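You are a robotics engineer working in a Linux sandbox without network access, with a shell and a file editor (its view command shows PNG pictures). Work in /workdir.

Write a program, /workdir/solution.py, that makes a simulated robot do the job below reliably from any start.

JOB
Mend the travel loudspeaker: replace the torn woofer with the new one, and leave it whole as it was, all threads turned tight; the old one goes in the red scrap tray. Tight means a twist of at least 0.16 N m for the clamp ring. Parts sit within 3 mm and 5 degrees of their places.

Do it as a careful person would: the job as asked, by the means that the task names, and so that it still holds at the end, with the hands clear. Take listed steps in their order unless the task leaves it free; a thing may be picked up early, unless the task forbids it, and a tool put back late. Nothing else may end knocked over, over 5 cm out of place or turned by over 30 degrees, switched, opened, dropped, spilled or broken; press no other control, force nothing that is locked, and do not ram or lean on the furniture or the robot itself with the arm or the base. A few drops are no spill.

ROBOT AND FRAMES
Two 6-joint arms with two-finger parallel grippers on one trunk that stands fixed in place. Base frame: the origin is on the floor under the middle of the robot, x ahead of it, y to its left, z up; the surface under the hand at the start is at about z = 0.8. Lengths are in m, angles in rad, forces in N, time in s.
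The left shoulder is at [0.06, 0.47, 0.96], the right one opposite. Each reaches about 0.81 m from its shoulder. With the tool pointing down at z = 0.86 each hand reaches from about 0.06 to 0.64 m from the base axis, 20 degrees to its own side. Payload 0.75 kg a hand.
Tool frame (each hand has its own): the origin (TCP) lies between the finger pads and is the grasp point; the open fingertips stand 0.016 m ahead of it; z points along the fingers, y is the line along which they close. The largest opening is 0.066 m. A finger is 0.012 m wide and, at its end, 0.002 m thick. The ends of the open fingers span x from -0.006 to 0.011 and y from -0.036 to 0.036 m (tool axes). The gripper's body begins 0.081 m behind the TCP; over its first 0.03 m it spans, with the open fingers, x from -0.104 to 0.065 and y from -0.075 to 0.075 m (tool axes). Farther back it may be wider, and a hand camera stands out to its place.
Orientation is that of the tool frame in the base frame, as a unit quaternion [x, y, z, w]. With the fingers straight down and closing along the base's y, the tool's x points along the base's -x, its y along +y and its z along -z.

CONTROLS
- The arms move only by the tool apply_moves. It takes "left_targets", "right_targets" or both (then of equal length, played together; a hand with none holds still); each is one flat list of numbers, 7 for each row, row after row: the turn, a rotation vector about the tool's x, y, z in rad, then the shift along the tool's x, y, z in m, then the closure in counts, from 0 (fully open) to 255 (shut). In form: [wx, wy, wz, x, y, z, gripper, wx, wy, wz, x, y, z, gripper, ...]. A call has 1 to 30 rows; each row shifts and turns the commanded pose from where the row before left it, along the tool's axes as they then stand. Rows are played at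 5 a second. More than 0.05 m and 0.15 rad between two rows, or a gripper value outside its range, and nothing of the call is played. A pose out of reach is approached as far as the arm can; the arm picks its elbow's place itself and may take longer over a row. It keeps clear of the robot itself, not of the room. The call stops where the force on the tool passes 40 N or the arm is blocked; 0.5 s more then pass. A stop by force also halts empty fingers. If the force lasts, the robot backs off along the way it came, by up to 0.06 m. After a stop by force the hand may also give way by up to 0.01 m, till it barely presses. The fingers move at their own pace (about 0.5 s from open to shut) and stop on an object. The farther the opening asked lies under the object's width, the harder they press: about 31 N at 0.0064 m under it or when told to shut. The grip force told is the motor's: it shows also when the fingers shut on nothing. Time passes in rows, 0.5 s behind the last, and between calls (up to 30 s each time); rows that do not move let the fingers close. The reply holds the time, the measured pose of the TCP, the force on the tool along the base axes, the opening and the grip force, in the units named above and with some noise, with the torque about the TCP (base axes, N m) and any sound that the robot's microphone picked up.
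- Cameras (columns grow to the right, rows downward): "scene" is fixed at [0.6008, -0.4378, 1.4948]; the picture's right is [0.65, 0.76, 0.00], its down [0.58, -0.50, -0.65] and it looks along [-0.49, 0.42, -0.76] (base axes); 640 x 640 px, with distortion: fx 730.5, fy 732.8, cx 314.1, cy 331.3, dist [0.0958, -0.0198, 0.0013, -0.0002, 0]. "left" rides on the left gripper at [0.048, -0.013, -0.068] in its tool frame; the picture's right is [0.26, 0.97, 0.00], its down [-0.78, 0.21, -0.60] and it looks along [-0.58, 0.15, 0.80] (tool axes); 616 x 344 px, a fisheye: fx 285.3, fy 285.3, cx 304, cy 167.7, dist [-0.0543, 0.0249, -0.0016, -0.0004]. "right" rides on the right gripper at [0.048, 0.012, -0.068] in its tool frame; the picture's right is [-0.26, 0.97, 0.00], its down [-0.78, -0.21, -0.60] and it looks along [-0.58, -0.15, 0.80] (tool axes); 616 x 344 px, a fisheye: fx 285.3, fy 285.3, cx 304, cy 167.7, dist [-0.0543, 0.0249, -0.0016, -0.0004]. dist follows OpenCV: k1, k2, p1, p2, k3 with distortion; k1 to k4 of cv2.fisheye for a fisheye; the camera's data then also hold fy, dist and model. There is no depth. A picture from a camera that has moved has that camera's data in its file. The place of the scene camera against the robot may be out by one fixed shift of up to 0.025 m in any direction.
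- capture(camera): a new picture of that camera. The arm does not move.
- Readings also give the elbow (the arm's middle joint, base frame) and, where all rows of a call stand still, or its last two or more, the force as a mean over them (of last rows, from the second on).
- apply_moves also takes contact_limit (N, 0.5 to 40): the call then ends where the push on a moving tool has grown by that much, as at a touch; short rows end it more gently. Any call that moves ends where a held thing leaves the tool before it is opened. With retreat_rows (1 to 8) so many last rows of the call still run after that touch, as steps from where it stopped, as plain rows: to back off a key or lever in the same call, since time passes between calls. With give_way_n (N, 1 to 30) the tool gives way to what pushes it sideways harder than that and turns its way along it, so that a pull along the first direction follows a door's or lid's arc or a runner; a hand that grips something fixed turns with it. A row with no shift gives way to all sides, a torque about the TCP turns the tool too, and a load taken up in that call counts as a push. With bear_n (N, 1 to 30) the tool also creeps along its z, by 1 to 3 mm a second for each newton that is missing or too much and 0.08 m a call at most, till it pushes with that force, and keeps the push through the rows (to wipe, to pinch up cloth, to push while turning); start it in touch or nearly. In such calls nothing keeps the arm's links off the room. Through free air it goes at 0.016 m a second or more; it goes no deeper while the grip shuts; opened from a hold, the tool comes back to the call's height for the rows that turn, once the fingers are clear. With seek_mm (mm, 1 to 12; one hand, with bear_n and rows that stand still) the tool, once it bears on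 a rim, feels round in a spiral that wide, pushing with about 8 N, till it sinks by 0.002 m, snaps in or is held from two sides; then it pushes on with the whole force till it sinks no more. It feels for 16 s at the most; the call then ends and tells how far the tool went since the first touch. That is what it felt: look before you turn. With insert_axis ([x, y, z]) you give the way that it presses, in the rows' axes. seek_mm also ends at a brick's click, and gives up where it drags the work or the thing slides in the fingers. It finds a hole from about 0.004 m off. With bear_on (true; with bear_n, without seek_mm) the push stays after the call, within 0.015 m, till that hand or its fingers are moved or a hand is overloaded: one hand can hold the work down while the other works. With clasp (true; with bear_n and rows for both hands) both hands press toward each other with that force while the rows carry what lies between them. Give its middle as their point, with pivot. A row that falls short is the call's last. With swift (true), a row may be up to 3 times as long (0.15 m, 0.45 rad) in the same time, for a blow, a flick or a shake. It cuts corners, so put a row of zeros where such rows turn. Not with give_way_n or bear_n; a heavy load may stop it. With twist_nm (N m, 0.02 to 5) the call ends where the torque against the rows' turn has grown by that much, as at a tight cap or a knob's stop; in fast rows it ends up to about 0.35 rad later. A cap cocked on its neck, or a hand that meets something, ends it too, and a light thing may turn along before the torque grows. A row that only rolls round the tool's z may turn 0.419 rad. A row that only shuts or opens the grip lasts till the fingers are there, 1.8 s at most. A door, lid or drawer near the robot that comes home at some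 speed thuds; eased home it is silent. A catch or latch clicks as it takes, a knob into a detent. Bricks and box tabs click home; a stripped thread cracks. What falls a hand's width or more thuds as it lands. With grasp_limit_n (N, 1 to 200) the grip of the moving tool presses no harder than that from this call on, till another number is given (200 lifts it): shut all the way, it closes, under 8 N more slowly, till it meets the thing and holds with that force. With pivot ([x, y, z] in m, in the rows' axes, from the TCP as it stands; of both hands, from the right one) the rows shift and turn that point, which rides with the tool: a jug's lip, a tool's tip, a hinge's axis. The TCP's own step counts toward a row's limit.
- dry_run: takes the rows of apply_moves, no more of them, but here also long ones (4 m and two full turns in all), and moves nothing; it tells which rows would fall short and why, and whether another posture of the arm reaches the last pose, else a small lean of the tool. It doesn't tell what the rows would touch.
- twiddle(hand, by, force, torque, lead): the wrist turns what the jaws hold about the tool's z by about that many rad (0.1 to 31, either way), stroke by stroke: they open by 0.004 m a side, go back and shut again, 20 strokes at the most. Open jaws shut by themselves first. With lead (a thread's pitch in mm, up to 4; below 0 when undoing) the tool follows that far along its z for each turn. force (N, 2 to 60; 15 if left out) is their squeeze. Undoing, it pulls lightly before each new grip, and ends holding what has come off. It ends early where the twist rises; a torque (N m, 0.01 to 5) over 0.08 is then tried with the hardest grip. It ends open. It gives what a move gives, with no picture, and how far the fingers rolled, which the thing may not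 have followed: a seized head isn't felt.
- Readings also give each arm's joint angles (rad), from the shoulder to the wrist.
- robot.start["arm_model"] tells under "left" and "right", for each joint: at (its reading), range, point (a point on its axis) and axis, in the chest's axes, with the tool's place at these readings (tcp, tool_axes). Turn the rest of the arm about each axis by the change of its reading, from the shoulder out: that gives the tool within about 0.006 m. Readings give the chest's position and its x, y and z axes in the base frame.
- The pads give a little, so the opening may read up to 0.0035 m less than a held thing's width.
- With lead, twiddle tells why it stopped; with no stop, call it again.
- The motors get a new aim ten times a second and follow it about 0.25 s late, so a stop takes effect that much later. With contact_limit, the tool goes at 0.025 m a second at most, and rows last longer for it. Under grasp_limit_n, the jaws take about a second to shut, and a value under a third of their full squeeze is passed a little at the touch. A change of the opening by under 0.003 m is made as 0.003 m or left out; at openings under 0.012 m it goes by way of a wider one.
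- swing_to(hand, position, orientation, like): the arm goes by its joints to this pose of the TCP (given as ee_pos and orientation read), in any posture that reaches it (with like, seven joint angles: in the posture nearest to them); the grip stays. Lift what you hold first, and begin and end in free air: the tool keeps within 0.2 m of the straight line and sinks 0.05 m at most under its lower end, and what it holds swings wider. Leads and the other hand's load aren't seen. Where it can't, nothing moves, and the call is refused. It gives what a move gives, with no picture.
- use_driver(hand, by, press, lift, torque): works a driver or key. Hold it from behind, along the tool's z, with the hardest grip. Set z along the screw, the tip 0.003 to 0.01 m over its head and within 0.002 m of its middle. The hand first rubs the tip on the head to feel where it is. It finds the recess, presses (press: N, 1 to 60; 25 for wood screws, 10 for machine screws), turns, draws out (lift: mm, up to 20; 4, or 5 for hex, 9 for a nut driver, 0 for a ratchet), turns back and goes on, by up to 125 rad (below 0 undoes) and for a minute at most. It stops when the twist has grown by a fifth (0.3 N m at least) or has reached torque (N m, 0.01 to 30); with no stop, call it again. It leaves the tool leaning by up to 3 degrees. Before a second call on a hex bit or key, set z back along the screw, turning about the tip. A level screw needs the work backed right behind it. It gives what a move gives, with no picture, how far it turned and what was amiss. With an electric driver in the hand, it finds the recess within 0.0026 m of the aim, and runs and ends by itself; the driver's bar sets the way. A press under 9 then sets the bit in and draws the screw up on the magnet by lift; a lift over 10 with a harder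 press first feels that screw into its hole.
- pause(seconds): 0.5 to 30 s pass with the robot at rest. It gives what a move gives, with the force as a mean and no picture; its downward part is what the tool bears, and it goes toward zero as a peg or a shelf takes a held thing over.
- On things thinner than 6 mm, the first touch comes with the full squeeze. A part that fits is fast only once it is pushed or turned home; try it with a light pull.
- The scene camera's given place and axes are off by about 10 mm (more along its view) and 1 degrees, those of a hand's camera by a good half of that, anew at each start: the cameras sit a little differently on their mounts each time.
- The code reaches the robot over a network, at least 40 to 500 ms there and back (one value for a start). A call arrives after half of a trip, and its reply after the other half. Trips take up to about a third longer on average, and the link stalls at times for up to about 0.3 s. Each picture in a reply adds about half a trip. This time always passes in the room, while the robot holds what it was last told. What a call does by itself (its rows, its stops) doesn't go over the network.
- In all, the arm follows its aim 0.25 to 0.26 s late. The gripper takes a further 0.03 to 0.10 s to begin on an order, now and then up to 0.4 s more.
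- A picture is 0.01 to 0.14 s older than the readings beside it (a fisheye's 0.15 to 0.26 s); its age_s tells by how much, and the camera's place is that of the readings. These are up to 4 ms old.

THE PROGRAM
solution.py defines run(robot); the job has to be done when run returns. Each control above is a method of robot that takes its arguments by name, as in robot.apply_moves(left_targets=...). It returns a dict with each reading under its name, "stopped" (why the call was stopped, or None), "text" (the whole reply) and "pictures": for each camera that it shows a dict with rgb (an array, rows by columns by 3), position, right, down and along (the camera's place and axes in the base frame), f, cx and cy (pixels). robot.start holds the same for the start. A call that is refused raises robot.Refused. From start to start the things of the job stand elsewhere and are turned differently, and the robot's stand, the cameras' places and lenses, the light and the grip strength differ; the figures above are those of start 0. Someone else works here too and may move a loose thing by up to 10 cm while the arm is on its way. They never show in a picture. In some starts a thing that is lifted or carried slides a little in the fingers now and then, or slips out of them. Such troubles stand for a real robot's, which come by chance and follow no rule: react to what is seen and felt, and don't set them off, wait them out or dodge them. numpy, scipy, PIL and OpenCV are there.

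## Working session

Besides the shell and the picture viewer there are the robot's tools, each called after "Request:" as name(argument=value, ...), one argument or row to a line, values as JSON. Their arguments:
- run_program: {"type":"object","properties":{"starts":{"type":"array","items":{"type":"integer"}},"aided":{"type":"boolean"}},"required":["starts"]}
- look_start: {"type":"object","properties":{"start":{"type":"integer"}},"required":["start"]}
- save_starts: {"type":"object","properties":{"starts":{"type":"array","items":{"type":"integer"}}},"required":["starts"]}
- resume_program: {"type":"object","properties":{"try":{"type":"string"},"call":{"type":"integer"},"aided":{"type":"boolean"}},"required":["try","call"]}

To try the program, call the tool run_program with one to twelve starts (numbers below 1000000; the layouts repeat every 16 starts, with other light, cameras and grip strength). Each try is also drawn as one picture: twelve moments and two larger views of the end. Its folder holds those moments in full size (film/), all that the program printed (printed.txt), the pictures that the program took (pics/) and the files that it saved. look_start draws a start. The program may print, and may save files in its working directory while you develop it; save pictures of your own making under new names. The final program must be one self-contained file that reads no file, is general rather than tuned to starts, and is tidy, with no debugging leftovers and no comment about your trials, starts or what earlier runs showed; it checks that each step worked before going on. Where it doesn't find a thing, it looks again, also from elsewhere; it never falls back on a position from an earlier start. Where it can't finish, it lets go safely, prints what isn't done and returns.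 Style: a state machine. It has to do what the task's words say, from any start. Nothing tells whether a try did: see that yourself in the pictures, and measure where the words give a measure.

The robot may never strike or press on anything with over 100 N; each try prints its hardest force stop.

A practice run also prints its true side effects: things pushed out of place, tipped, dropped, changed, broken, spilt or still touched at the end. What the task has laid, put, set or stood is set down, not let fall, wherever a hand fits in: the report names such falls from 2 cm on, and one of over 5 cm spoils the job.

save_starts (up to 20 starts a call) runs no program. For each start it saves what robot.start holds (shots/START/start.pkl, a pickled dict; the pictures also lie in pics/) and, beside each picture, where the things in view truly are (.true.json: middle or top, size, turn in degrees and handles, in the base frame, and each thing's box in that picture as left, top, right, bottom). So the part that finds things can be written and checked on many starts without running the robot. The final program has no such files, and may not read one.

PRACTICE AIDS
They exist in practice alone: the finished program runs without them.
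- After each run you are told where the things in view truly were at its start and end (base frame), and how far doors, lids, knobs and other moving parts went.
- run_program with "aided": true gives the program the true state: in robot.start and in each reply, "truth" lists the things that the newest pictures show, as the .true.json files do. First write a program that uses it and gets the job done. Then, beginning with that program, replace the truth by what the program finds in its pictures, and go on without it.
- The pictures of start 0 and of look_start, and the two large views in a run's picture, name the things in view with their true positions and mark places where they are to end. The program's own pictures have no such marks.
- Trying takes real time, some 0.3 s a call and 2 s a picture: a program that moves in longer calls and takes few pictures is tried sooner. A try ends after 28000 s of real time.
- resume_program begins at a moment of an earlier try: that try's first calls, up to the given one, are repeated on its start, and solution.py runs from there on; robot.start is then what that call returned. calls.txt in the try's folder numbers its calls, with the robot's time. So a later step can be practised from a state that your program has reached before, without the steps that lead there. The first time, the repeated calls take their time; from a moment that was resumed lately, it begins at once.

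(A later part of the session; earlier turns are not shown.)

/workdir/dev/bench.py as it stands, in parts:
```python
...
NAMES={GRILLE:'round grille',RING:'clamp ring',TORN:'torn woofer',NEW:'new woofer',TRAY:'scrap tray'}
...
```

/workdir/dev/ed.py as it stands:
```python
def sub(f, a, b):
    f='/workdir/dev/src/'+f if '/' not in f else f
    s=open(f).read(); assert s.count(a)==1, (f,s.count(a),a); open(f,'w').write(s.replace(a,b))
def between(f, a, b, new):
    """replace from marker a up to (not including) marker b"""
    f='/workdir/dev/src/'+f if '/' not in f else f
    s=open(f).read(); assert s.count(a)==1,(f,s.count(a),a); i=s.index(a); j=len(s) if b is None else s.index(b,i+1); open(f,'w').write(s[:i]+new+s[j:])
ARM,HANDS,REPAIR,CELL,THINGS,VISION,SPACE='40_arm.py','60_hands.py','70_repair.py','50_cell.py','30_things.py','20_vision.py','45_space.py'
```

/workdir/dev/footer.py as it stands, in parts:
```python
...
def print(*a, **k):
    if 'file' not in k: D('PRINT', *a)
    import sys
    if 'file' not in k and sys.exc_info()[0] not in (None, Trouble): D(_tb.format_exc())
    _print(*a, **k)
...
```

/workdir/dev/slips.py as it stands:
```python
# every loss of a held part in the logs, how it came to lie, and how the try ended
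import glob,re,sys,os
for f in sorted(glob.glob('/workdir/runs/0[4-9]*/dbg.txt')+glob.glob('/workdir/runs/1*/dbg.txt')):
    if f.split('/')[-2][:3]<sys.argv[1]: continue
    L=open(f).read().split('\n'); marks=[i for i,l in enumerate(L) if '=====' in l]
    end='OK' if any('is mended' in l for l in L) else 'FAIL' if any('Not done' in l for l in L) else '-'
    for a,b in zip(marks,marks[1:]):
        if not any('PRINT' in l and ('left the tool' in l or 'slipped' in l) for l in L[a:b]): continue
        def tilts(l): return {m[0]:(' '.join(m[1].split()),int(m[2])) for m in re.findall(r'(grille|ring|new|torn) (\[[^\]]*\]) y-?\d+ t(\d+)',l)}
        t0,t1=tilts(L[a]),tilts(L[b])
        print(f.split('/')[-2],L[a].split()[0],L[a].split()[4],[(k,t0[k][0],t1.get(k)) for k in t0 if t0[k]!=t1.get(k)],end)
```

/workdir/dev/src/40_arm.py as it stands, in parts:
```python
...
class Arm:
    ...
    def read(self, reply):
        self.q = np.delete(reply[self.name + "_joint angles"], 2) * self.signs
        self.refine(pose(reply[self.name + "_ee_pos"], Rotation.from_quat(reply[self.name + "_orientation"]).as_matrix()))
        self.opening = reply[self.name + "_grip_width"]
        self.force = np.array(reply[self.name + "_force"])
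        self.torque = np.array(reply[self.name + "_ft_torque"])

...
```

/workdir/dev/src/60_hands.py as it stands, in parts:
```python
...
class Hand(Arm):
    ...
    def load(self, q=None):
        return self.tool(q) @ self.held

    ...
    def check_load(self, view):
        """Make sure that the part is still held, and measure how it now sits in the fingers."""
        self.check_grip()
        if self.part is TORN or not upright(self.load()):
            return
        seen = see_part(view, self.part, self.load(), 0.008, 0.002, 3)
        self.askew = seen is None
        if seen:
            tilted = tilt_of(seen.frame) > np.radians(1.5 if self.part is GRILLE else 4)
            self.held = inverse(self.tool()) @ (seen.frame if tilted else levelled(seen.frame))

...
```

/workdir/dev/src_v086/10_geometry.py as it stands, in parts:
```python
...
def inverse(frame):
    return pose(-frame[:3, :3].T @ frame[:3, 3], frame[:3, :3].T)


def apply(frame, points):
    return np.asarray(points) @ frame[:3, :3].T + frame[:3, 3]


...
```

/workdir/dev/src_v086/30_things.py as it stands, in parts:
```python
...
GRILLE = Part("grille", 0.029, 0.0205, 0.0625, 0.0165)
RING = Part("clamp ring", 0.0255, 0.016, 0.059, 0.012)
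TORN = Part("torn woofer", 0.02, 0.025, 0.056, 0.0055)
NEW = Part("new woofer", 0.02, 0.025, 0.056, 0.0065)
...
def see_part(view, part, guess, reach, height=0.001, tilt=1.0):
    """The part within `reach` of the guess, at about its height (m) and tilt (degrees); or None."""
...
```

```bash
cd /workdir && python3 - <<'P'
exec(open('dev/ed.py').read())
sub(HANDS,"seen = see_part(view, self.part, self.load(), 0.008, 0.002, 3)","seen = see_part(view, self.part, self.load(), 0.008, 0.006, 3)")
P
python3 dev/slips.py 040 | cut -c1-210; cat > dev/slides.py <<'P'
# change of a held part's true place in the tool's frame between two successive looks
exec(open('/workdir/dev/bench.py').read())
for f in sorted(glob.glob('/workdir/runs/*/log.pkl')):
    name=f.split('/')[-2]
    if name[:3]<sys.argv[1]: continue
    try: LOG,V=pickle.load(open(f,'rb'))
    except Exception: continue
    last=None
    for pic,arm,frame,tool,opening,T in V:
        cur=None
        for part in (GRILLE,RING,TORN,NEW):
            t=T.get(NAMES[part])
            if t and abs(opening+.0015-2*part.radius)<.003:
                p=apply(inverse(tool),np.array(t['centre']))
                if np.linalg.norm(p)<.04: cur=(part,arm,p,pic,t['tilt'],t['centre'][2],opening)
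        if cur and last and cur[:2]==last[:2] and cur[3]==last[3]+1:
            d=(cur[2]-last[2])*1e3
            if np.linalg.norm(d)>3.2: print(name,'p',pic,cur[0].name,d.round(1),'tilt',last[4],cur[4],'z',last[5],cur[5],'w',last[6],cur[6])
        last=cur
P
python3 dev/slides.py 040
```

```text
043_start5 [176 INSERT [('grille', '[397 62 810]', ('[402 67 810]', 0)), ('new', '[ 236 -193 812]', ('[578 66 818]', 67))] -
050_start0 [34 PULL_GRILLE [('grille', '[ 348 -180 852]', ('[ 349 -180 854]', 0)), ('ring', '[ 348 -180 851]', ('[ 349 -180 851]', 0)), ('torn', '[ 348 -180 843]', ('[ 349 -180 843]', 0))] FAIL
050_start5 [154 INSERT [('new', '[ 236 -193 812]', ('[ 250 -166 812]', 0))] OK
051_start7 [175 SCRAP [('torn', '[259 -56 843]', ('[279 110 820]', 66))] FAIL
057_start7 [175 INSERT [('new', '[ 247 -197 812]', ('[ 212 -144 812]', 180))] FAIL
060_start7 [235 STAND_UP [('new', '[ 360 -173 812]', ('[ 351 -169 812]', 180))] FAIL
060_start7 [259 STAND_UP [('new', '[ 351 -169 812]', ('[ 340 -169 812]', 180))] FAIL
060_start7 [301 STAND_UP [('new', '[ 340 -168 812]', ('[ 342 -158 812]', 180))] FAIL
060_start7 [326 STAND_UP [('new', '[ 342 -158 812]', ('[ 343 -147 812]', 180))] FAIL
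076_start1 [161 INSERT [('new', '[ 266 -240 812]', ('[ 284 -252 817]', 66))] OK
076_start3 [215 SEAT_RING [('ring', '[478 233 808]', ('[ 52 -216 71]', 90)), ('new', '[369 110 843]', ('[361 -72 812]', 180))] FAIL
076_start5 [638 SEAT_RING [('ring', '[276 90 808]', ('[277 87 808]', 0))] OK
077_start22 [148 SCRAP [('torn', '[ 352 -132 843]', ('[ 351 -133 843]', 0))] OK
079_start17 [607 PRESS_GRILLE [('grille', '[300 -13 854]', ('[299 -13 854]', 0))] OK
079_start22 [341 FIT_GRILLE [('grille', '[404 -54 810]', ('[ 366 -128 881]', 1)), ('ring', '[ 352 -132 851]', ('[ 366 -127 851]', 0)), ('new', '[ 353 -132 843]', ('[ 367 -127 843]', 0))] OK
080_start32 [179 INSERT [('new', '[ 265 -139 812]', ('[ 207 -103 812]', 180))] FAIL
080_start32 [207 STAND_UP [('new', '[ 207 -103 812]', ('[ 211 -108 812]', 180))] FAIL
080_start32 [234 STAND_UP [('new', '[ 211 -108 812]', ('[ 195 -100 812]', 180))] FAIL
083_start11 [140 STAND_UP [('new', '[454 258 812]', ('[477 262 812]', 180))] OK
085_start32 [442 FIT_GRILLE [('grille', '[410 -84 810]', ('[ 349 -180 854]', 0))] OK
042_start12 p 9 clamp ring [1.3 8.6 0.1] tilt 0 0 z 0.852 0.851 w 0.0502 0.0502
043_start1 p 13 grille [10.8 -3.2  2.9] tilt 8 0 z 0.884 0.845 w 0.0567 0.0567
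043_start2 p 12 grille [ 2.8 -7.2  2.2] tilt 0 0 z 0.884 0.845 w 0.0569 0.0569
043_start2 p 15 clamp ring [ 3.5 -0.1  0.1] tilt 0 0 z 0.851 0.851 w 0.0491 0.0491
043_start2 p 22 clamp ring [-5.3 13.  -1.9] tilt 1 0 z 0.855 0.856 w 0.0495 0.0491
043_start2 p 29 torn woofer [ 8.3 -2.7  2.8] tilt 3 3 z 0.868 0.851 w 0.0386 0.0386
043_start5 p 13 grille [ 0.1 -4.7  0.6] tilt 0 1 z 0.889 0.843 w 0.056 0.056
043_start5 p 23 clamp ring [ 6.6 -1.6 -1.8] tilt 0 0 z 0.855 0.856 w 0.05 0.0498
043_start5 p 27 clamp ring [ 2.6 -4.3 -0.4] tilt 0 0 z 0.856 0.856 w 0.0491 0.049
043_start5 p 30 clamp ring [-3.   1.2 -0.8] tilt 1 1 z 0.879 0.841 w 0.049 0.049
043_start5 p 39 new woofer [ 1.   3.5 -0.1] tilt 0 0 z 0.842 0.873 w 0.0385 0.0385
049_start1 p 12 grille [ 3.  -5.   1.6] tilt 8 0 z 0.884 0.844 w 0.0567 0.0567
049_start1 p 21 clamp ring [-8.3 10.5 -0.8] tilt 0 0 z 0.855 0.856 w 0.0493 0.0493
049_start1 p 24 clamp ring [2.8 3.6 0.4] tilt 2 3 z 0.877 0.844 w 0.0493 0.0493
049_start1 p 33 new woofer [-0.7 -0.5  4.1] tilt 0 0 z 0.842 0.868 w 0.0385 0.0385
049_start1 p 56 grille [ 0.1 -6.4  0.3] tilt 1 0 z 0.837 0.886 w 0.057 0.057
049_start2 p 12 grille [ 2.2 -7.   1.7] tilt 0 0 z 0.884 0.844 w 0.0569 0.0569
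049_start2 p 21 clamp ring [-5.2 12.  -1.3] tilt 0 0 z 0.855 0.856 w 0.0495 0.0491
049_start2 p 28 torn woofer [ 8.7 -2.1  3.3] tilt 1 1 z 0.867 0.851 w 0.0386 0.0386
049_start2 p 56 grille [ 9.4 -3.9 -0.4] tilt 1 0 z 0.835 0.888 w 0.0569 0.0569
050_start3 p 12 grille [-3.8 -0.3 -2.2] tilt 4 1 z 0.881 0.841 w 0.0561 0.0561
050_start3 p 21 clamp ring [ -4.7 -10.1  -0.7] tilt 0 0 z 0.855 0.856 w 0.0493 0.0493
050_start3 p 23 clamp ring [-0.2 -0.1  9.6] tilt 1 2 z 0.864 0.87 w 0.0493 0.049
050_start3 p 33 new woofer [-6.2 -1.1 -0.4] tilt 1 1 z 0.84 0.871 w 0.0388 0.0388
050_start3 p 62 grille [-1.6  5.4 -0.6] tilt 1 0 z 0.837 0.887 w 0.0564 0.0564
050_start4 p 15 grille [ 7.7 -9.6  0.7] tilt 0 1 z 0.888 0.847 w 0.0568 0.0568
050_start4 p 24 clamp ring [ 4.4 13.6 -1.1] tilt 0 0 z 0.855 0.856 w 0.05 0.05
050_start4 p 31 torn woofer [5.5 4.1 1.3] tilt 1 1 z 0.869 0.85 w 0.0384 0.0384
050_start4 p 36 new woofer [-2.7  1.9  0.4] tilt 1 1 z 0.838 0.873 w 0.0384 0.0384
050_start4 p 42 clamp ring [-5.2 -4.1 -0.8] tilt 1 0 z 0.835 0.884 w 0.0496 0.0496
050_start4 p 60 grille [ -1.6 -12.    0.7] tilt 0 0 z 0.837 0.885 w 0.0564 0.0564
050_start5 p 13 grille [-0.1 -5.   0.3] tilt 0 1 z 0.887 0.843 w 0.0561 0.0561
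050_start5 p 22 clamp ring [ 8.1 -2.4 -3.3] tilt 0 0 z 0.855 0.856 w 0.0498 0.0492
050_start5 p 25 clamp ring [-3.3 -5.3 -0. ] tilt 1 0 z 0.879 0.842 w 0.0492 0.0492
050_start5 p 38 new woofer [-1.3  3.2  0.1] tilt 0 0 z 0.842 0.874 w 0.0384 0.0384
050_start5 p 61 grille [-3.6 -4.3 -1.4] tilt 1 0 z 0.836 0.886 w 0.0564 0.0564
051_start11 p 12 grille [ -2.2 -12.2  -0.4] tilt 0 0 z 0.888 0.844 w 0.0567 0.0567
051_start11 p 21 clamp ring [15.3 -8.3 -0.4] tilt 0 0 z 0.855 0.856 w 0.0489 0.0489
051_start11 p 24 clamp ring [-0.6 -3.9  0.2] tilt 1 0 z 0.882 0.841 w 0.0489 0.0489
051_start11 p 28 torn woofer [3.5 2.9 0.6] tilt 1 1 z 0.87 0.85 w 0.0385 0.0385
051_start11 p 29 torn woofer [4.8 2.4 0.6] tilt 1 1 z 0.85 0.845 w 0.0385 0.0385
051_start11 p 33 torn woofer [-4.5 -2.3 -1.4] tilt 1 1 z 0.837 0.851 w 0.0385 0.0385
051_start11 p 44 clamp ring [ 1.  -8.1  2.9] tilt 0 1 z 0.839 0.881 w 0.0502 0.0504
051_start11 p 61 grille [-9.6 -6.3 -1.4] tilt 1 0 z 0.837 0.884 w 0.0567 0.0567
051_start6 p 12 grille [3.5 2.9 1.1] tilt 1 1 z 0.883 0.848 w 0.0564 0.0564
051_start6 p 21 clamp ring [-6.4 11.7 -0.7] tilt 0 0 z 0.855 0.856 w 0.0502 0.0502
051_start6 p 25 clamp ring [ 3.7 12.  -5.5] tilt 6 0 z 0.853 0.856 w 0.0498 0.049
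051_start6 p 32 torn woofer [ 5.1 -8.9  1.7] tilt 1 1 z 0.87 0.85 w 0.0386 0.0386
051_start7 p 25 clamp ring [10.1  3.2 -1.8] tilt 0 2 z 0.855 0.856 w 0.0491 0.0491
051_start7 p 28 clamp ring [ 0.3 -3.9  0.6] tilt 2 2 z 0.882 0.84 w 0.0491 0.0491
051_start8 p 21 clamp ring [ 2.1  9.2 -0.4] tilt 0 0 z 0.855 0.856 w 0.05 0.05
051_start8 p 24 clamp ring [ 3.5 -0.8  0.2] tilt 1 1 z 0.88 0.843 w 0.05 0.05
051_start9 p 31 clamp ring [ 3.8  4.  -1. ] tilt 0 0 z 0.855 0.856 w 0.05 0.05
056_start0 p 16 grille [ 3.7 -0.3  2.3] tilt 3 1 z 0.866 0.852 w 0.0565 0.0565
056_start0 p 25 clamp ring [ 6.4 13.3 -2. ] tilt 0 0 z 0.855 0.856 w 0.05 0.05
056_start0 p 28 clamp ring [ 7.  -5.7  0.6] tilt 0 1 z 0.886 0.844 w 0.05 0.05
056_start6 p 21 clamp ring [-5.2  9.1 -1. ] tilt 0 0 z 0.855 0.856 w 0.0503 0.0503
056_start6 p 24 clamp ring [ 6.  -1.  -0.2] tilt 1 1 z 0.88 0.842 w 0.0503 0.0503
056_start6 p 28 torn woofer [ 0.8 -5.3  1.1] tilt 0 0 z 0.871 0.851 w 0.0384 0.0384
057_start0 p 16 grille [ 3.4 -0.4  3.8] tilt 1 1 z 0.882 0.849 w 0.0565 0.0562
057_start0 p 25 clamp ring [ 6.5 12.7 -1. ] tilt 0 0 z 0.855 0.856 w 0.0504 0.05
057_start0 p 28 clamp ring [-6.2 -3.5 -0.5] tilt 0 1 z 0.886 0.845 w 0.05 0.05
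057_start0 p 33 torn woofer [-1.   5.9  0.1] tilt 0 0 z 0.85 0.846 w 0.0385 0.0385
057_start6 p 21 clamp ring [-5.   8.8 -1. ] tilt 0 0 z 0.855 0.856 w 0.0503 0.0503
057_start6 p 24 clamp ring [ 6.3  0.9 -0.7] tilt 1 1 z 0.878 0.844 w 0.0503 0.0503
057_start6 p 41 clamp ring [ 0.5 -3.2 -0.5] tilt 0 1 z 0.837 0.883 w 0.0502 0.0502
057_start7 p 21 clamp ring [ 3.8 -1.2 -1.7] tilt 0 1 z 0.855 0.856 w 0.0495 0.0493
057_start8 p 21 clamp ring [ 2.9  6.2 -0.5] tilt 0 0 z 0.855 0.856 w 0.0503 0.0503
057_start8 p 28 torn woofer [-3.9 -4.7 -1.5] tilt 0 0 z 0.868 0.853 w 0.0384 0.0384
061_start7 p 22 new woofer [-3.8 -0.1  0.1] tilt 67 93 z 0.845 0.856 w 0.0385 0.0385
061_start7 p 29 new woofer [-3.7 -1.5 -0.4] tilt 66 3 z 0.845 0.846 w 0.0385 0.0385
062_start0 p 15 grille [ 3.4 -3.5  3.5] tilt 1 1 z 0.885 0.847 w 0.0565 0.0565
062_start0 p 24 clamp ring [ 8.9 11.9 -0.9] tilt 0 0 z 0.855 0.856 w 0.05 0.05
062_start0 p 27 clamp ring [ 6.  -6.1 -0.9] tilt 0 0 z 0.886 0.845 w 0.05 0.05
062_start0 p 37 new woofer [-6.2 -1.9  0.5] tilt 0 0 z 0.842 0.875 w 0.0385 0.0385
062_start10 p 12 grille [ 0.1 -5.1  0. ] tilt 0 0 z 0.884 0.844 w 0.0563 0.0563
062_start10 p 21 clamp ring [-3.7  6.3 -1.7] tilt 0 0 z 0.855 0.856 w 0.0502 0.0496
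062_start10 p 24 clamp ring [ 5.7 -0.4  0.4] tilt 0 0 z 0.884 0.841 w 0.0496 0.0496
062_start10 p 56 grille [ 3.4 -4.7  0.7] tilt 1 1 z 0.836 0.884 w 0.0569 0.0561
062_start12 p 12 grille [0.2 5.3 0.4] tilt 0 0 z 0.886 0.846 w 0.0562 0.0562
062_start12 p 21 clamp ring [-1.1  8.2 -0.8] tilt 0 0 z 0.855 0.856 w 0.0503 0.0503
062_start12 p 56 grille [ 3.2 -4.4 -0.7] tilt 1 1 z 0.836 0.885 w 0.0563 0.0563
062_start13 p 16 grille [-1.5 -0.3 -5. ] tilt 3 2 z 0.855 0.855 w 0.0569 0.0565
062_start13 p 17 grille [-1.   3.  -0.8] tilt 2 0 z 0.855 0.854 w 0.0565 0.0565
062_start13 p 19 grille [ 1.3 -4.5 -0.9] tilt 1 4 z 0.854 0.854 w 0.0565 0.0562
062_start13 p 20 grille [-3.   1.5  0.4] tilt 4 0 z 0.854 0.854 w 0.0562 0.0562
062_start14 p 25 clamp ring [14.3  0.4 -0.9] tilt 0 0 z 0.855 0.856 w 0.0493 0.049
062_start14 p 32 torn woofer [12.   0.2  2.4] tilt 1 1 z 0.87 0.853 w 0.0385 0.0385
062_start14 p 43 clamp ring [-8.1  4.5 -0.9] tilt 0 0 z 0.836 0.883 w 0.0493 0.0493
062_start15 p 16 grille [0.9 3.4 2.3] tilt 0 0 z 0.885 0.847 w 0.0567 0.0567
062_start15 p 25 clamp ring [-9.2  7.2 -3.4] tilt 0 1 z 0.855 0.856 w 0.0501 0.0492
062_start15 p 70 grille [-4.1  5.1 -0.2] tilt 0 1 z 0.84 0.885 w 0.0564 0.0564
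062_start2 p 12 grille [ 2.5 -6.2  2. ] tilt 1 1 z 0.884 0.846 w 0.0569 0.0569
062_start2 p 21 clamp ring [-5.6 13.5 -0.9] tilt 0 0 z 0.855 0.856 w 0.0491 0.0491
062_start2 p 24 clamp ring [-1.  -3.6 -0.2] tilt 1 1 z 0.877 0.842 w 0.0491 0.0491
062_start2 p 28 torn woofer [ 6.9 -6.   1.8] tilt 1 0 z 0.866 0.85 w 0.0386 0.0386
062_start2 p 60 grille [-2.4 -9.  -1. ] tilt 1 1 z 0.834 0.885 w 0.0562 0.0562
062_start9 p 15 grille [ 3.2  1.3 -1.1] tilt 2 2 z 0.887 0.847 w 0.0566 0.0566
062_start9 p 24 clamp ring [ 4.   0.4 -1.1] tilt 0 0 z 0.855 0.856 w 0.0503 0.0503
064_start14 p 4 clamp ring [-10.9   6.7  -1.7] tilt 0 0 z 0.833 0.882 w 0.0497 0.0497
064_start14 p 11 clamp ring [-0.6  0.6 -4. ] tilt 0 3 z 0.856 0.868 w 0.05 0.05
064_start14 p 13 clamp ring [ 1.7 -8.9  0.2] tilt 3 4 z 0.88 0.885 w 0.05 0.05
065_start14 p 4 clamp ring [-11.2   6.8  -1.1] tilt 1 0 z 0.833 0.881 w 0.0497 0.0497
065_start14 p 10 clamp ring [-3.9  3.3 -1.2] tilt 0 0 z 0.856 0.856 w 0.05 0.0493
065_start14 p 13 clamp ring [  4.8 -14.   -0.2] tilt 1 1 z 0.881 0.881 w 0.0493 0.0493
065_start14 p 19 clamp ring [-0.6  5.3 -3.3] tilt 0 0 z 0.856 0.856 w 0.0504 0.049
065_start14 p 22 clamp ring [-2.  -9.1  0.1] tilt 1 1 z 0.88 0.881 w 0.049 0.049
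065_start14 p 28 clamp ring [ 2.9  5.1 -0.4] tilt 0 0 z 0.856 0.856 w 0.0493 0.0493
066_start14 p 4 clamp ring [-11.5   8.2  -1.4] tilt 1 0 z 0.833 0.881 w 0.0497 0.0497
066_start14 p 14 clamp ring [8.3 1.7 1.7] tilt 1 1 z 0.88 0.88 w 0.0493 0.0493
066_start14 p 24 clamp ring [5.8 5.3 0.8] tilt 1 1 z 0.877 0.883 w 0.0493 0.0493
066_start14 p 34 clamp ring [-0.4 -5.2  0.9] tilt 0 1 z 0.882 0.882 w 0.0493 0.0493
066_start14 p 44 clamp ring [ -1.5 -12.4   0.4] tilt 1 1 z 0.877 0.881 w 0.0504 0.0504
066_start14 p 74 clamp ring [-5.8 -8.1  0.3] tilt 1 1 z 0.88 0.88 w 0.0493 0.0493
066_start14 p 104 clamp ring [ 2.4 -9.1  0.8] tilt 1 1 z 0.88 0.881 w 0.05 0.05
067_start0 p 17 grille [4.3 0.4 4.5] tilt 0 0 z 0.886 0.849 w 0.0565 0.0565
067_start0 p 26 clamp ring [ 3.3 13.7 -0.9] tilt 0 0 z 0.855 0.856 w 0.05 0.05
067_start0 p 29 clamp ring [ 5.8 -3.1  0.3] tilt 0 0 z 0.885 0.844 w 0.05 0.05
067_start0 p 38 new woofer [ 1.5 -3.4 -0.3] tilt 0 0 z 0.843 0.874 w 0.0385 0.0385
067_start0 p 61 grille [1.2 3.5 0.2] tilt 0 0 z 0.838 0.887 w 0.0562 0.0562
067_start13 p 83 grille [-2.1 -2.1  1.8] tilt 1 1 z 0.835 0.882 w 0.0565 0.0565
067_start14 p 25 clamp ring [10.9 -0.  -0.7] tilt 0 0 z 0.855 0.856 w 0.0493 0.0493
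067_start14 p 28 clamp ring [-3.2  2.8  0.4] tilt 1 1 z 0.881 0.841 w 0.0493 0.0493
067_start14 p 32 torn woofer [ 9.4 -0.7  2. ] tilt 1 1 z 0.87 0.851 w 0.0385 0.0385
067_start14 p 37 new woofer [-4.1 -1.  -1.3] tilt 0 0 z 0.839 0.877 w 0.0385 0.0385
067_start14 p 43 clamp ring [-4.3  2.3  0.1] tilt 1 1 z 0.833 0.883 w 0.0504 0.0504
067_start14 p 61 grille [ 0.7 10.9  0.2] tilt 1 1 z 0.886 0.846 w 0.0567 0.0567
067_start14 p 66 grille [-10.2   3.3   0.3] tilt 1 1 z 0.838 0.883 w 0.057 0.057
067_start15 p 24 clamp ring [-4.1  1.6 -0.8] tilt 0 0 z 0.855 0.856 w 0.0504 0.0504
067_start17 p 21 clamp ring [-5.4 10.5 -0.7] tilt 0 1 z 0.855 0.856 w 0.0491 0.0491
067_start17 p 24 clamp ring [2.7 2.4 0. ] tilt 1 1 z 0.878 0.844 w 0.0491 0.0491
067_start17 p 56 grille [4.1 0.  0.5] tilt 0 0 z 0.837 0.887 w 0.0565 0.0565
067_start17 p 57 grille [-8.2  3.1  0. ] tilt 0 0 z 0.887 0.844 w 0.0565 0.0565
067_start17 p 62 grille [8.4 3.1 1.6] tilt 1 1 z 0.837 0.885 w 0.0563 0.0561
067_start19 p 12 grille [ 2.7 -3.7 -1.5] tilt 1 1 z 0.881 0.846 w 0.0562 0.0562
067_start19 p 21 clamp ring [-3.2 -8.1 -0.5] tilt 0 0 z 0.855 0.856 w 0.0492 0.0492
067_start19 p 33 new woofer [-7.2 -2.  -0.7] tilt 1 1 z 0.838 0.872 w 0.0384 0.0384
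067_start19 p 56 grille [-2.3  4.2  0. ] tilt 0 0 z 0.836 0.886 w 0.0564 0.0564
068_start18 p 12 grille [1.9 3.6 1.2] tilt 0 0 z 0.887 0.846 w 0.0569 0.0569
068_start18 p 21 clamp ring [-8.2 14.3 -1. ] tilt 0 0 z 0.855 0.856 w 0.0491 0.0491
068_start18 p 24 clamp ring [-0.9 -3.3 -0.5] tilt 1 1 z 0.874 0.842 w 0.0491 0.0491
068_start18 p 28 torn woofer [10.6 -6.8  4.4] tilt 1 1 z 0.867 0.848 w 0.0385 0.0385
068_start18 p 60 grille [0.6 4.6 0.3] tilt 0 0 z 0.835 0.887 w 0.0564 0.0564
068_start20 p 24 clamp ring [ 3.6 13.7 -3. ] tilt 0 0 z 0.855 0.856 w 0.0502 0.05
068_start20 p 36 new woofer [-1.  -3.   2.1] tilt 0 0 z 0.841 0.874 w 0.0386 0.0386
068_start21 p 22 clamp ring [ 5.  -1.2 -1.7] tilt 0 0 z 0.855 0.856 w 0.0503 0.05
068_start22 p 21 clamp ring [-4.2  7.6 -1.1] tilt 0 0 z 0.855 0.856 w 0.0504 0.0501
068_start22 p 24 clamp ring [4.9 1.9 0.8] tilt 1 0 z 0.881 0.842 w 0.0501 0.0501
068_start22 p 28 torn woofer [ 1.5 -4.8  0.9] tilt 1 0 z 0.87 0.851 w 0.0384 0.0384
068_start23 p 28 torn woofer [ 2.7 -1.   1.6] tilt 1 0 z 0.871 0.848 w 0.0385 0.0385
068_start24 p 22 clamp ring [ 4.   8.  -1.5] tilt 0 0 z 0.855 0.856 w 0.0502 0.0499
068_start24 p 29 torn woofer [-5.1 -4.5 -1.1] tilt 1 0 z 0.868 0.852 w 0.0386 0.0386
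068_start25 p 15 grille [-2.   2.8  0.5] tilt 1 1 z 0.89 0.846 w 0.0565 0.0565
068_start25 p 24 clamp ring [ 4.   1.2 -1.7] tilt 0 0 z 0.855 0.856 w 0.0503 0.0503
068_start25 p 50 clamp ring [-0.2 -5.7  0.6] tilt 0 1 z 0.835 0.882 w 0.0503 0.0503
068_start25 p 67 grille [ 2.7 -5.3  0.8] tilt 1 1 z 0.839 0.886 w 0.0565 0.0565
068_start25 p 69 grille [-2.5  4.8  0.5] tilt 1 1 z 0.879 0.843 w 0.0565 0.0565
068_start25 p 74 grille [-3.1  3.9 -0.2] tilt 1 0 z 0.837 0.888 w 0.0565 0.0565
068_start26 p 57 grille [-4.7 -1.2 -0.5] tilt 0 1 z 0.836 0.883 w 0.0566 0.0566
068_start27 p 12 grille [10.3 -0.3 -1.6] tilt 1 1 z 0.889 0.846 w 0.0564 0.0564
< truncated lines 181-234 >
...z 0.836 0.883 w 0.0495 0.0495
076_start2 p 104 clamp ring [-7.  -4.6 -0.1] tilt 1 1 z 0.875 0.841 w 0.0503 0.0503
076_start2 p 108 clamp ring [-0.9 -3.7  0.9] tilt 1 1 z 0.836 0.885 w 0.0503 0.0503
076_start2 p 116 clamp ring [-7.4 -4.7 -0.5] tilt 1 1 z 0.877 0.842 w 0.0491 0.0491
076_start2 p 120 clamp ring [-0.8 -4.   0.5] tilt 1 1 z 0.835 0.884 w 0.0491 0.0491
076_start2 p 128 clamp ring [-7.8 -3.  -0.8] tilt 0 0 z 0.875 0.842 w 0.0503 0.0503
076_start2 p 132 clamp ring [-1.3 -4.2 -0.4] tilt 1 1 z 0.835 0.883 w 0.0499 0.0499
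076_start2 p 140 clamp ring [-7.5 -4.  -0.9] tilt 0 1 z 0.875 0.841 w 0.0499 0.0499
076_start2 p 144 clamp ring [-0.8 -4.2 -0.4] tilt 0 0 z 0.836 0.884 w 0.0503 0.0503
076_start2 p 152 clamp ring [-7.  -4.  -0.9] tilt 1 1 z 0.874 0.841 w 0.0491 0.0491
076_start2 p 156 clamp ring [-0.3 -3.9  0.8] tilt 0 0 z 0.836 0.884 w 0.0491 0.0491
076_start2 p 164 clamp ring [-7.9 -3.5  0. ] tilt 1 1 z 0.875 0.841 w 0.0503 0.0503
076_start2 p 168 clamp ring [-0.7 -3.7 -0.3] tilt 0 0 z 0.835 0.882 w 0.0503 0.0503
076_start2 p 176 clamp ring [-7.2 -3.7 -0.7] tilt 1 1 z 0.877 0.842 w 0.0503 0.0503
076_start2 p 180 clamp ring [-1.  -3.4 -0.4] tilt 0 0 z 0.835 0.884 w 0.0503 0.0503
076_start2 p 188 clamp ring [-6.5 -2.6 -1.2] tilt 1 1 z 0.875 0.84 w 0.0488 0.0488
076_start2 p 192 clamp ring [-1.3 -4.3 -0. ] tilt 1 1 z 0.836 0.884 w 0.0495 0.0495
076_start2 p 209 grille [ 2.3 -4.4  0.8] tilt 1 1 z 0.836 0.882 w 0.0566 0.0566
076_start3 p 21 clamp ring [-4.4 -8.8 -0.5] tilt 0 0 z 0.855 0.856 w 0.0493 0.0493
076_start3 p 24 clamp ring [ 0.9 -2.4  2.7] tilt 1 3 z 0.88 0.838 w 0.0493 0.0493
076_start3 p 33 new woofer [-6.7 -1.9 -1.4] tilt 1 0 z 0.837 0.873 w 0.0384 0.0384
076_start3 p 40 clamp ring [ 2.8 -1.7 -0.1] tilt 0 1 z 0.836 0.882 w 0.05 0.05
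076_start5 p 22 clamp ring [ 6.4  0.3 -0.6] tilt 0 0 z 0.855 0.856 w 0.0502 0.0502
076_start5 p 25 clamp ring [ 0.7 -4.  -0. ] tilt 1 1 z 0.876 0.841 w 0.0502 0.0502
076_start5 p 29 torn woofer [1.3 1.1 3. ] tilt 1 0 z 0.868 0.848 w 0.0384 0.0384
076_start6 p 22 clamp ring [-6.2  8.3 -0.5] tilt 0 0 z 0.855 0.856 w 0.0502 0.0502
076_start6 p 25 clamp ring [5.2 1.7 0.1] tilt 1 1 z 0.88 0.843 w 0.0502 0.0502
076_start6 p 42 clamp ring [ 0.5 -3.7 -0.2] tilt 0 0 z 0.837 0.882 w 0.05 0.05
076_start6 p 50 clamp ring [ 3.1 -1.7  0.5] tilt 1 1 z 0.881 0.844 w 0.0503 0.0503
076_start6 p 54 clamp ring [ 0.4 -4.  -0.1] tilt 0 0 z 0.837 0.882 w 0.0496 0.0496
076_start6 p 73 clamp ring [-4.2 -4.9  0.5] tilt 1 1 z 0.879 0.844 w 0.0503 0.0503
076_start6 p 85 clamp ring [ 4.8 -3.8  0.4] tilt 1 1 z 0.879 0.842 w 0.0492 0.0492
076_start6 p 103 clamp ring [-0.6  3.6  0. ] tilt 10 1 z 0.882 0.845 w 0.0509 0.0509
076_start6 p 118 clamp ring [ 3.5 -4.5  0.2] tilt 0 0 z 0.88 0.843 w 0.0498 0.0498
076_start6 p 130 clamp ring [ 3.3 -5.5  0.3] tilt 0 0 z 0.879 0.842 w 0.0502 0.0502
076_start6 p 142 clamp ring [ 3.7 -5.4  0.4] tilt 1 1 z 0.88 0.843 w 0.0492 0.0492
076_start6 p 154 clamp ring [ 3.8 -5.4  0.2] tilt 0 0 z 0.879 0.844 w 0.0502 0.0502
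076_start6 p 158 clamp ring [-1.3 -3.5  0.2] tilt 0 0 z 0.837 0.882 w 0.0502 0.0502
076_start6 p 166 clamp ring [ 3.6 -6.6 -0.1] tilt 1 1 z 0.879 0.844 w 0.0496 0.0496
076_start6 p 170 clamp ring [-1.2 -3.7  0.5] tilt 0 0 z 0.837 0.882 w 0.0492 0.0492
076_start6 p 178 clamp ring [ 4.4 -6.7  0.8] tilt 1 1 z 0.88 0.843 w 0.0503 0.0503
076_start6 p 182 clamp ring [-1.1 -4.8  0.1] tilt 0 1 z 0.836 0.881 w 0.0502 0.0502
077_start18 p 21 clamp ring [-7.6 13.8 -0.7] tilt 0 0 z 0.855 0.856 w 0.0489 0.0489
077_start18 p 24 clamp ring [-0.3 -3.2 -0.5] tilt 1 1 z 0.876 0.84 w 0.0489 0.0489
077_start18 p 30 torn woofer [-6.  -6.7 -1.8] tilt 1 0 z 0.869 0.853 w 0.0385 0.0385
077_start22 p 21 clamp ring [-5.2  6.7 -0.7] tilt 0 0 z 0.855 0.856 w 0.0504 0.0504
077_start22 p 24 clamp ring [5.8 1.9 0.4] tilt 1 1 z 0.882 0.843 w 0.0504 0.0501
077_start22 p 38 new woofer [ 0.8 -3.6  0.3] tilt 1 0 z 0.84 0.874 w 0.0387 0.0387
077_start25 p 24 clamp ring [ 3.7  2.9 -1.5] tilt 0 0 z 0.855 0.856 w 0.0503 0.0503
077_start25 p 67 grille [ 1.2  3.4 -0.4] tilt 0 0 z 0.888 0.843 w 0.0564 0.0564
077_start29 p 25 clamp ring [ 3.4 -1.3 -0.5] tilt 0 0 z 0.855 0.856 w 0.049 0.049
079_start17 p 21 clamp ring [-4.2  9.3 -1. ] tilt 0 1 z 0.855 0.856 w 0.0493 0.0491
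079_start17 p 24 clamp ring [ 3.1  3.2 -0.9] tilt 1 1 z 0.879 0.844 w 0.0491 0.0491
079_start17 p 57 grille [ 3.3  0.5 -0.5] tilt 0 0 z 0.833 0.887 w 0.0561 0.0561
079_start17 p 109 grille [ 2.1 -3.1  0.8] tilt 0 2 z 0.875 0.847 w 0.0563 0.0561
079_start17 p 113 grille [ 4.9 -3.1  2.2] tilt 0 0 z 0.838 0.884 w 0.0563 0.0563
079_start21 p 22 clamp ring [ 3.8 -0.7 -1.5] tilt 0 0 z 0.855 0.856 w 0.0503 0.0503
079_start21 p 25 clamp ring [-0.1 -3.2  0.1] tilt 1 1 z 0.88 0.843 w 0.0503 0.0503
079_start21 p 88 grille [-2.6  3.4  0.2] tilt 1 1 z 0.874 0.846 w 0.0536 0.0536
079_start21 p 93 grille [-1.5 -4.5  0.7] tilt 0 1 z 0.838 0.886 w 0.057 0.057
079_start22 p 21 clamp ring [-5.1  9.5 -0.7] tilt 0 0 z 0.855 0.856 w 0.0504 0.0501
079_start22 p 24 clamp ring [ 6.2 -0.4 -0.4] tilt 1 1 z 0.879 0.843 w 0.0501 0.0501
079_start22 p 28 torn woofer [ 0.5 -4.6  1.1] tilt 1 1 z 0.87 0.853 w 0.0384 0.0384
079_start22 p 59 grille [-20.6  -3.6  -3.4] tilt 1 1 z 0.876 0.845 w 0.057 0.054
079_start22 p 63 grille [ 2.  -7.5  0.2] tilt 0 0 z 0.839 0.885 w 0.0567 0.0567
079_start22 p 64 grille [ 2.5  5.7 -0.4] tilt 0 1 z 0.885 0.845 w 0.0567 0.0567
079_start22 p 69 grille [-3.4  6.5 -0.3] tilt 0 0 z 0.836 0.887 w 0.0564 0.0564
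079_start22 p 119 grille [ 3.1 -4.1 -0.4] tilt 1 3 z 0.874 0.85 w 0.0564 0.0564
079_start22 p 123 grille [ 4.6 -3.3 -1. ] tilt 0 0 z 0.839 0.885 w 0.0564 0.0561
079_start24 p 22 clamp ring [ 2.7  6.9 -1.2] tilt 0 0 z 0.855 0.856 w 0.0502 0.0502
079_start24 p 29 torn woofer [-3.8 -3.7 -1.9] tilt 1 0 z 0.868 0.853 w 0.0386 0.0386
079_start28 p 12 grille [0.8 5.1 0.2] tilt 0 1 z 0.889 0.846 w 0.057 0.057
079_start28 p 21 clamp ring [ 3.8  5.4 -3.1] tilt 0 0 z 0.855 0.856 w 0.0504 0.0499
079_start28 p 58 grille [-0.2 -4.9 -0.2] tilt 1 1 z 0.836 0.887 w 0.0563 0.0563
080_start25 p 15 grille [-2.4  2.1  0.2] tilt 1 1 z 0.89 0.846 w 0.0567 0.0567
080_start25 p 24 clamp ring [ 2.9  2.4 -1.1] tilt 0 0 z 0.855 0.856 w 0.0503 0.0503
080_start25 p 46 clamp ring [-3.2  0.7 -0.8] tilt 1 0 z 0.836 0.884 w 0.0496 0.0496
080_start25 p 64 grille [-2.1  3.1  0.3] tilt 0 0 z 0.838 0.885 w 0.0563 0.0563
080_start30 p 25 clamp ring [13.1 -0.1 -0.8] tilt 0 0 z 0.855 0.856 w 0.0492 0.0492
080_start30 p 28 clamp ring [-3.7  3.5 -0.5] tilt 1 1 z 0.882 0.842 w 0.0492 0.0492
080_start30 p 32 torn woofer [11.8  1.   2. ] tilt 0 0 z 0.869 0.851 w 0.0384 0.0384
080_start30 p 37 new woofer [-3.3 -2.5 -0.7] tilt 0 0 z 0.84 0.877 w 0.0384 0.0384
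080_start30 p 43 clamp ring [-11.4   4.8  -1.9] tilt 0 1 z 0.834 0.882 w 0.0492 0.0492
080_start32 p 15 grille [ 6.  -3.   4.3] tilt 0 1 z 0.887 0.847 w 0.0565 0.0565
080_start32 p 24 clamp ring [ 5.6 12.8 -0.7] tilt 0 0 z 0.855 0.856 w 0.05 0.05
080_start32 p 27 clamp ring [ 7.2 -5.   0.5] tilt 0 0 z 0.884 0.841 w 0.05 0.05
080_start32 p 31 torn woofer [-2.4  2.6  0.7] tilt 0 0 z 0.872 0.85 w 0.0385 0.0385
080_start33 p 21 clamp ring [-5.7 14.3 -0.6] tilt 0 0 z 0.855 0.856 w 0.0492 0.0492
080_start33 p 22 clamp ring [-1.  -0.3  8.2] tilt 0 1 z 0.856 0.856 w 0.0492 0.0492
080_start33 p 24 clamp ring [4.5 2.1 0. ] tilt 0 1 z 0.87 0.835 w 0.0492 0.0492
080_start35 p 21 clamp ring [-2.3 -6.7 -0.6] tilt 0 0 z 0.855 0.856 w 0.0493 0.0493
080_start35 p 35 new woofer [-3.9 -8.9 -0.6] tilt 1 2 z 0.836 0.866 w 0.0385 0.0385
080_start36 p 15 grille [  7.8 -10.8   1.5] tilt 0 1 z 0.887 0.845 w 0.0567 0.0562
080_start36 p 24 clamp ring [ 8.8 11.2 -1.3] tilt 0 0 z 0.855 0.856 w 0.0501 0.05
080_start36 p 36 new woofer [ 0.7 -4.1  1.6] tilt 0 1 z 0.838 0.873 w 0.0386 0.0386
080_start36 p 42 clamp ring [ 2.4 -2.2  0.7] tilt 0 0 z 0.836 0.882 w 0.0498 0.0494
080_start36 p 60 grille [-10.6  -7.1   0.8] tilt 1 0 z 0.839 0.885 w 0.0564 0.0564
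080_start39 p 24 clamp ring [-0.5  3.2 -0.1] tilt 0 0 z 0.884 0.841 w 0.0491 0.0491
080_start39 p 62 grille [ 3.9  2.3 -0.3] tilt 1 0 z 0.838 0.884 w 0.0562 0.0562
082_start1 p 24 new woofer [-5.1 -1.1 -0.3] tilt 179 93 z 0.837 0.857 w 0.0385 0.0385
082_start1 p 31 new woofer [-1.2  7.3  4.6] tilt 66 2 z 0.843 0.847 w 0.0385 0.0385
082_start1 p 48 new woofer [-0.6 -6.8 -1.6] tilt 66 1 z 0.842 0.849 w 0.0385 0.0385
082_start3 p 17 new woofer [ 6.9 -4.3  5.6] tilt 66 3 z 0.845 0.845 w 0.0384 0.0384
082_start3 p 36 new woofer [ 1.9  4.5 -3.7] tilt 179 92 z 0.836 0.856 w 0.0384 0.0384
082_start3 p 43 new woofer [-8.3  4.3 -0.9] tilt 67 90 z 0.842 0.852 w 0.0384 0.0384
082_start3 p 50 new woofer [ 0.9 -5.5  5.2] tilt 65 1 z 0.843 0.846 w 0.0384 0.0384
082_start3 p 63 new woofer [-4.8  8.3 -0.8] tilt 67 1 z 0.843 0.847 w 0.0384 0.0384
082_start3 p 76 new woofer [ 6.9 -4.1  3.5] tilt 67 2 z 0.847 0.85 w 0.0384 0.0384
082_start6 p 18 new woofer [-4.4 -2.9 -2.5] tilt 67 90 z 0.845 0.853 w 0.0386 0.0386
082_start6 p 25 new woofer [ 8.9 -3.5 -1.1] tilt 67 2 z 0.844 0.851 w 0.0384 0.0384
082_start6 p 39 new woofer [ 7.3 -1.8  0.1] tilt 66 87 z 0.843 0.851 w 0.0386 0.0386
082_start6 p 46 new woofer [-2.9  5.5  5.9] tilt 65 3 z 0.844 0.846 w 0.0386 0.0386
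082_start6 p 65 new woofer [-0.6 -3.2 -5.7] tilt 180 90 z 0.84 0.854 w 0.0384 0.0384
082_start6 p 72 new woofer [5.9 3.  1.6] tilt 66 87 z 0.844 0.855 w 0.0386 0.0386
082_start6 p 79 new woofer [ 3.8 -2.5 -1.6] tilt 65 89 z 0.845 0.855 w 0.0386 0.0386
082_start6 p 93 new woofer [-2.6  2.2 -2.3] tilt 67 92 z 0.846 0.857 w 0.0386 0.0386
082_start6 p 100 new woofer [-1.9  1.2  6.2] tilt 66 0 z 0.846 0.846 w 0.0386 0.0386
083_start1 p 38 new woofer [-0.9 -1.  -8.5] tilt 179 94 z 0.839 0.855 w 0.0385 0.0385
083_start1 p 45 new woofer [ 1.4  4.6 -7.4] tilt 65 1 z 0.843 0.848 w 0.0385 0.0385
083_start11 p 42 new woofer [-1.7  4.7 -3.5] tilt 180 92 z 0.838 0.854 w 0.0385 0.0385
083_start11 p 49 new woofer [ 8.3 12.   3. ] tilt 65 4 z 0.845 0.847 w 0.0385 0.0387
083_start11 p 65 new woofer [ 1.8 -8.6 -9.5] tilt 179 93 z 0.837 0.854 w 0.0385 0.0385
083_start11 p 72 new woofer [-11.4 -12.3  -2. ] tilt 66 3 z 0.844 0.846 w 0.0385 0.0385
083_start11 p 85 new woofer [-1.1  7.2  8.6] tilt 67 5 z 0.846 0.847 w 0.0385 0.0385
083_start6 p 18 new woofer [-5.2 -1.3 -1.8] tilt 67 90 z 0.845 0.853 w 0.0386 0.0386
083_start6 p 25 new woofer [2.2 4.3 6.2] tilt 66 4 z 0.844 0.848 w 0.0386 0.0386
083_start6 p 38 new woofer [-5.4  6.4 -1.8] tilt 67 90 z 0.845 0.853 w 0.0386 0.0386
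083_start6 p 45 new woofer [ 7.1 -2.7 -1.6] tilt 67 1 z 0.844 0.847 w 0.0386 0.0384
084_start6 p 4 new woofer [-4.5  1.4  0.8] tilt 180 93 z 0.841 0.85 w 0.0384 0.0384
084_start6 p 11 new woofer [ 0.2  6.2 -4.2] tilt 67 1 z 0.848 0.847 w 0.0384 0.0384
084_start6 p 30 new woofer [0.4 1.6 3.8] tilt 179 92 z 0.838 0.853 w 0.0384 0.0384
084_start6 p 37 new woofer [ 5.8 -1.9 -0.7] tilt 67 2 z 0.845 0.848 w 0.0384 0.0384
084_start6 p 50 new woofer [-5.3 -0.8 -1.2] tilt 67 89 z 0.844 0.853 w 0.0386 0.0386
084_start6 p 57 new woofer [ 7.9 -3.  -0.4] tilt 66 2 z 0.844 0.848 w 0.0386 0.0386
085_start32 p 8 new woofer [  6.4 -10.4  -1.2] tilt 180 92 z 0.84 0.855 w 0.0385 0.0385
085_start32 p 15 new woofer [  3.2 -13.    1. ] tilt 67 5 z 0.846 0.846 w 0.0385 0.0385
085_start32 p 22 new woofer [-1.6 -3.8  0.6] tilt 0 0 z 0.843 0.873 w 0.0385 0.0385
085_start32 p 47 grille [-8.9 -3.6 14.7] tilt 1 2 z 0.837 0.865 w 0.0565 0.0555
086_start40 p 13 grille [3.  2.4 0.3] tilt 1 1 z 0.888 0.847 w 0.0566 0.0566
086_start40 p 22 clamp ring [ 4.5 10.5 -0.5] tilt 0 0 z 0.855 0.856 w 0.0502 0.0502
086_start40 p 29 torn woofer [-3.8 -6.4 -1.9] tilt 1 0 z 0.868 0.853 w 0.0384 0.0384
086_start41 p 15 grille [ 3.   3.3 -0.4] tilt 1 1 z 0.889 0.845 w 0.0568 0.0568
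086_start41 p 24 clamp ring [ 4.7  2.4 -0.9] tilt 0 0 z 0.855 0.856 w 0.0503 0.0502
086_start41 p 64 grille [-4.1  1.5  0.4] tilt 0 0 z 0.837 0.886 w 0.0568 0.0568
086_start42 p 21 clamp ring [ 0.   3.3 -0.9] tilt 0 0 z 0.855 0.856 w 0.0504 0.0499
086_start42 p 59 grille [ 3.2 -3.8  0. ] tilt 0 1 z 0.837 0.885 w 0.0564 0.0564
086_start43 p 13 grille [ 9.5  1.4 -2. ] tilt 1 0 z 0.89 0.845 w 0.0564 0.0564
086_start43 p 22 clamp ring [14.8 -7.1 -1. ] tilt 0 0 z 0.855 0.856 w 0.0492 0.049
086_start43 p 29 torn woofer [ 3.8  2.5 -0.2] tilt 1 0 z 0.869 0.85 w 0.0384 0.0384
086_start43 p 58 grille [-5.9  9.1 -1.3] tilt 1 1 z 0.835 0.883 w 0.0566 0.0566
086_start44 p 12 grille [ 3.1  5.2 -0.3] tilt 1 1 z 0.888 0.845 w 0.0561 0.0561
086_start44 p 21 clamp ring [ 6.5  3.3 -0.7] tilt 0 0 z 0.855 0.856 w 0.0501 0.0501
086_start44 p 58 grille [-5.9 -0.1 -1.1] tilt 0 1 z 0.835 0.883 w 0.0567 0.0567
086_start46 p 24 clamp ring [13.3  1.5 -1.4] tilt 0 0 z 0.855 0.856 w 0.0493 0.0493
086_start46 p 27 clamp ring [-4.5  3.8 -0. ] tilt 1 1 z 0.88 0.842 w 0.0493 0.0493
086_start46 p 31 torn woofer [11.1 -0.5  1.8] tilt 1 1 z 0.87 0.851 w 0.0384 0.0384
086_start46 p 36 new woofer [-3.  -1.  -2.3] tilt 1 0 z 0.838 0.877 w 0.0384 0.0384
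086_start46 p 42 clamp ring [-10.8   5.3  -1.1] tilt 1 1 z 0.832 0.882 w 0.0493 0.0493
086_start47 p 25 clamp ring [-5.9 10.2 -0.8] tilt 0 0 z 0.855 0.856 w 0.0495 0.0495
086_start47 p 28 clamp ring [ 0.7  3.2 -0.3] tilt 0 1 z 0.882 0.843 w 0.0495 0.0495
086_start47 p 61 grille [-1.5 -3.4 -0. ] tilt 1 1 z 0.837 0.886 w 0.0564 0.0564
086_start48 p 15 grille [ 5.8 -2.9  7.2] tilt 1 1 z 0.886 0.848 w 0.0566 0.0566
086_start48 p 24 clamp ring [ 2.8 19.1 -0.8] tilt 0 0 z 0.855 0.856 w 0.0499 0.0499
086_start48 p 27 clamp ring [10.2 -3.6  0.7] tilt 0 0 z 0.884 0.84 w 0.0499 0.0499
086_start48 p 31 torn woofer [-1.5  4.1 -0.2] tilt 0 0 z 0.873 0.851 w 0.0384 0.0384
086_start48 p 36 new woofer [ 0.9 -3.2  0.6] tilt 0 0 z 0.842 0.873 w 0.0384 0.0384
086_start48 p 60 grille [-7.2 -4.8 -1.3] tilt 0 1 z 0.836 0.882 w 0.0564 0.0564
086_start49 p 22 clamp ring [-6.6 10.6 -0.4] tilt 0 0 z 0.855 0.856 w 0.0493 0.0493
086_start50 p 13 grille [-1.7 -1.9  2.3] tilt 0 0 z 0.888 0.845 w 0.0562 0.0562
086_start50 p 22 clamp ring [-5.5  9.6 -3.5] tilt 0 0 z 0.855 0.856 w 0.0503 0.0496
086_start50 p 29 torn woofer [ 6.6 -5.3  2.3] tilt 1 1 z 0.867 0.849 w 0.0385 0.0385
086_start50 p 59 grille [-0.5  3.6  0.1] tilt 1 1 z 0.834 0.886 w 0.0562 0.0562
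086_start51 p 22 clamp ring [-5.5 -8.5 -0.4] tilt 0 0 z 0.855 0.856 w 0.0492 0.0492
086_start51 p 25 clamp ring [ 3.   1.9 -0.7] tilt 1 1 z 0.88 0.844 w 0.0492 0.0492
086_start51 p 34 new woofer [-4.9  1.6 -1.8] tilt 1 1 z 0.836 0.874 w 0.0384 0.0384
086_start51 p 40 clamp ring [ 2.   2.7 -0.1] tilt 0 1 z 0.835 0.882 w 0.0504 0.0504
086_start51 p 59 grille [ 1.8  3.3 -0.6] tilt 1 1 z 0.837 0.886 w 0.0569 0.0569
088_start102 p 41 new woofer [-2.   2.9 -1.7] tilt 65 1 z 0.844 0.847 w 0.0385 0.0385
088_start102 p 55 clamp ring [ 0.9 -0.8  9.7] tilt 0 1 z 0.838 0.873 w 0.0497 0.049
088_start102 p 58 clamp ring [  3.8   0.4 -11.8] tilt 0 18 z 0.856 0.868 w 0.0497 0.0511
088_start102 p 59 clamp ring [3.  2.9 1.1] tilt 18 7 z 0.868 0.843 w 0.0511 0.05
```

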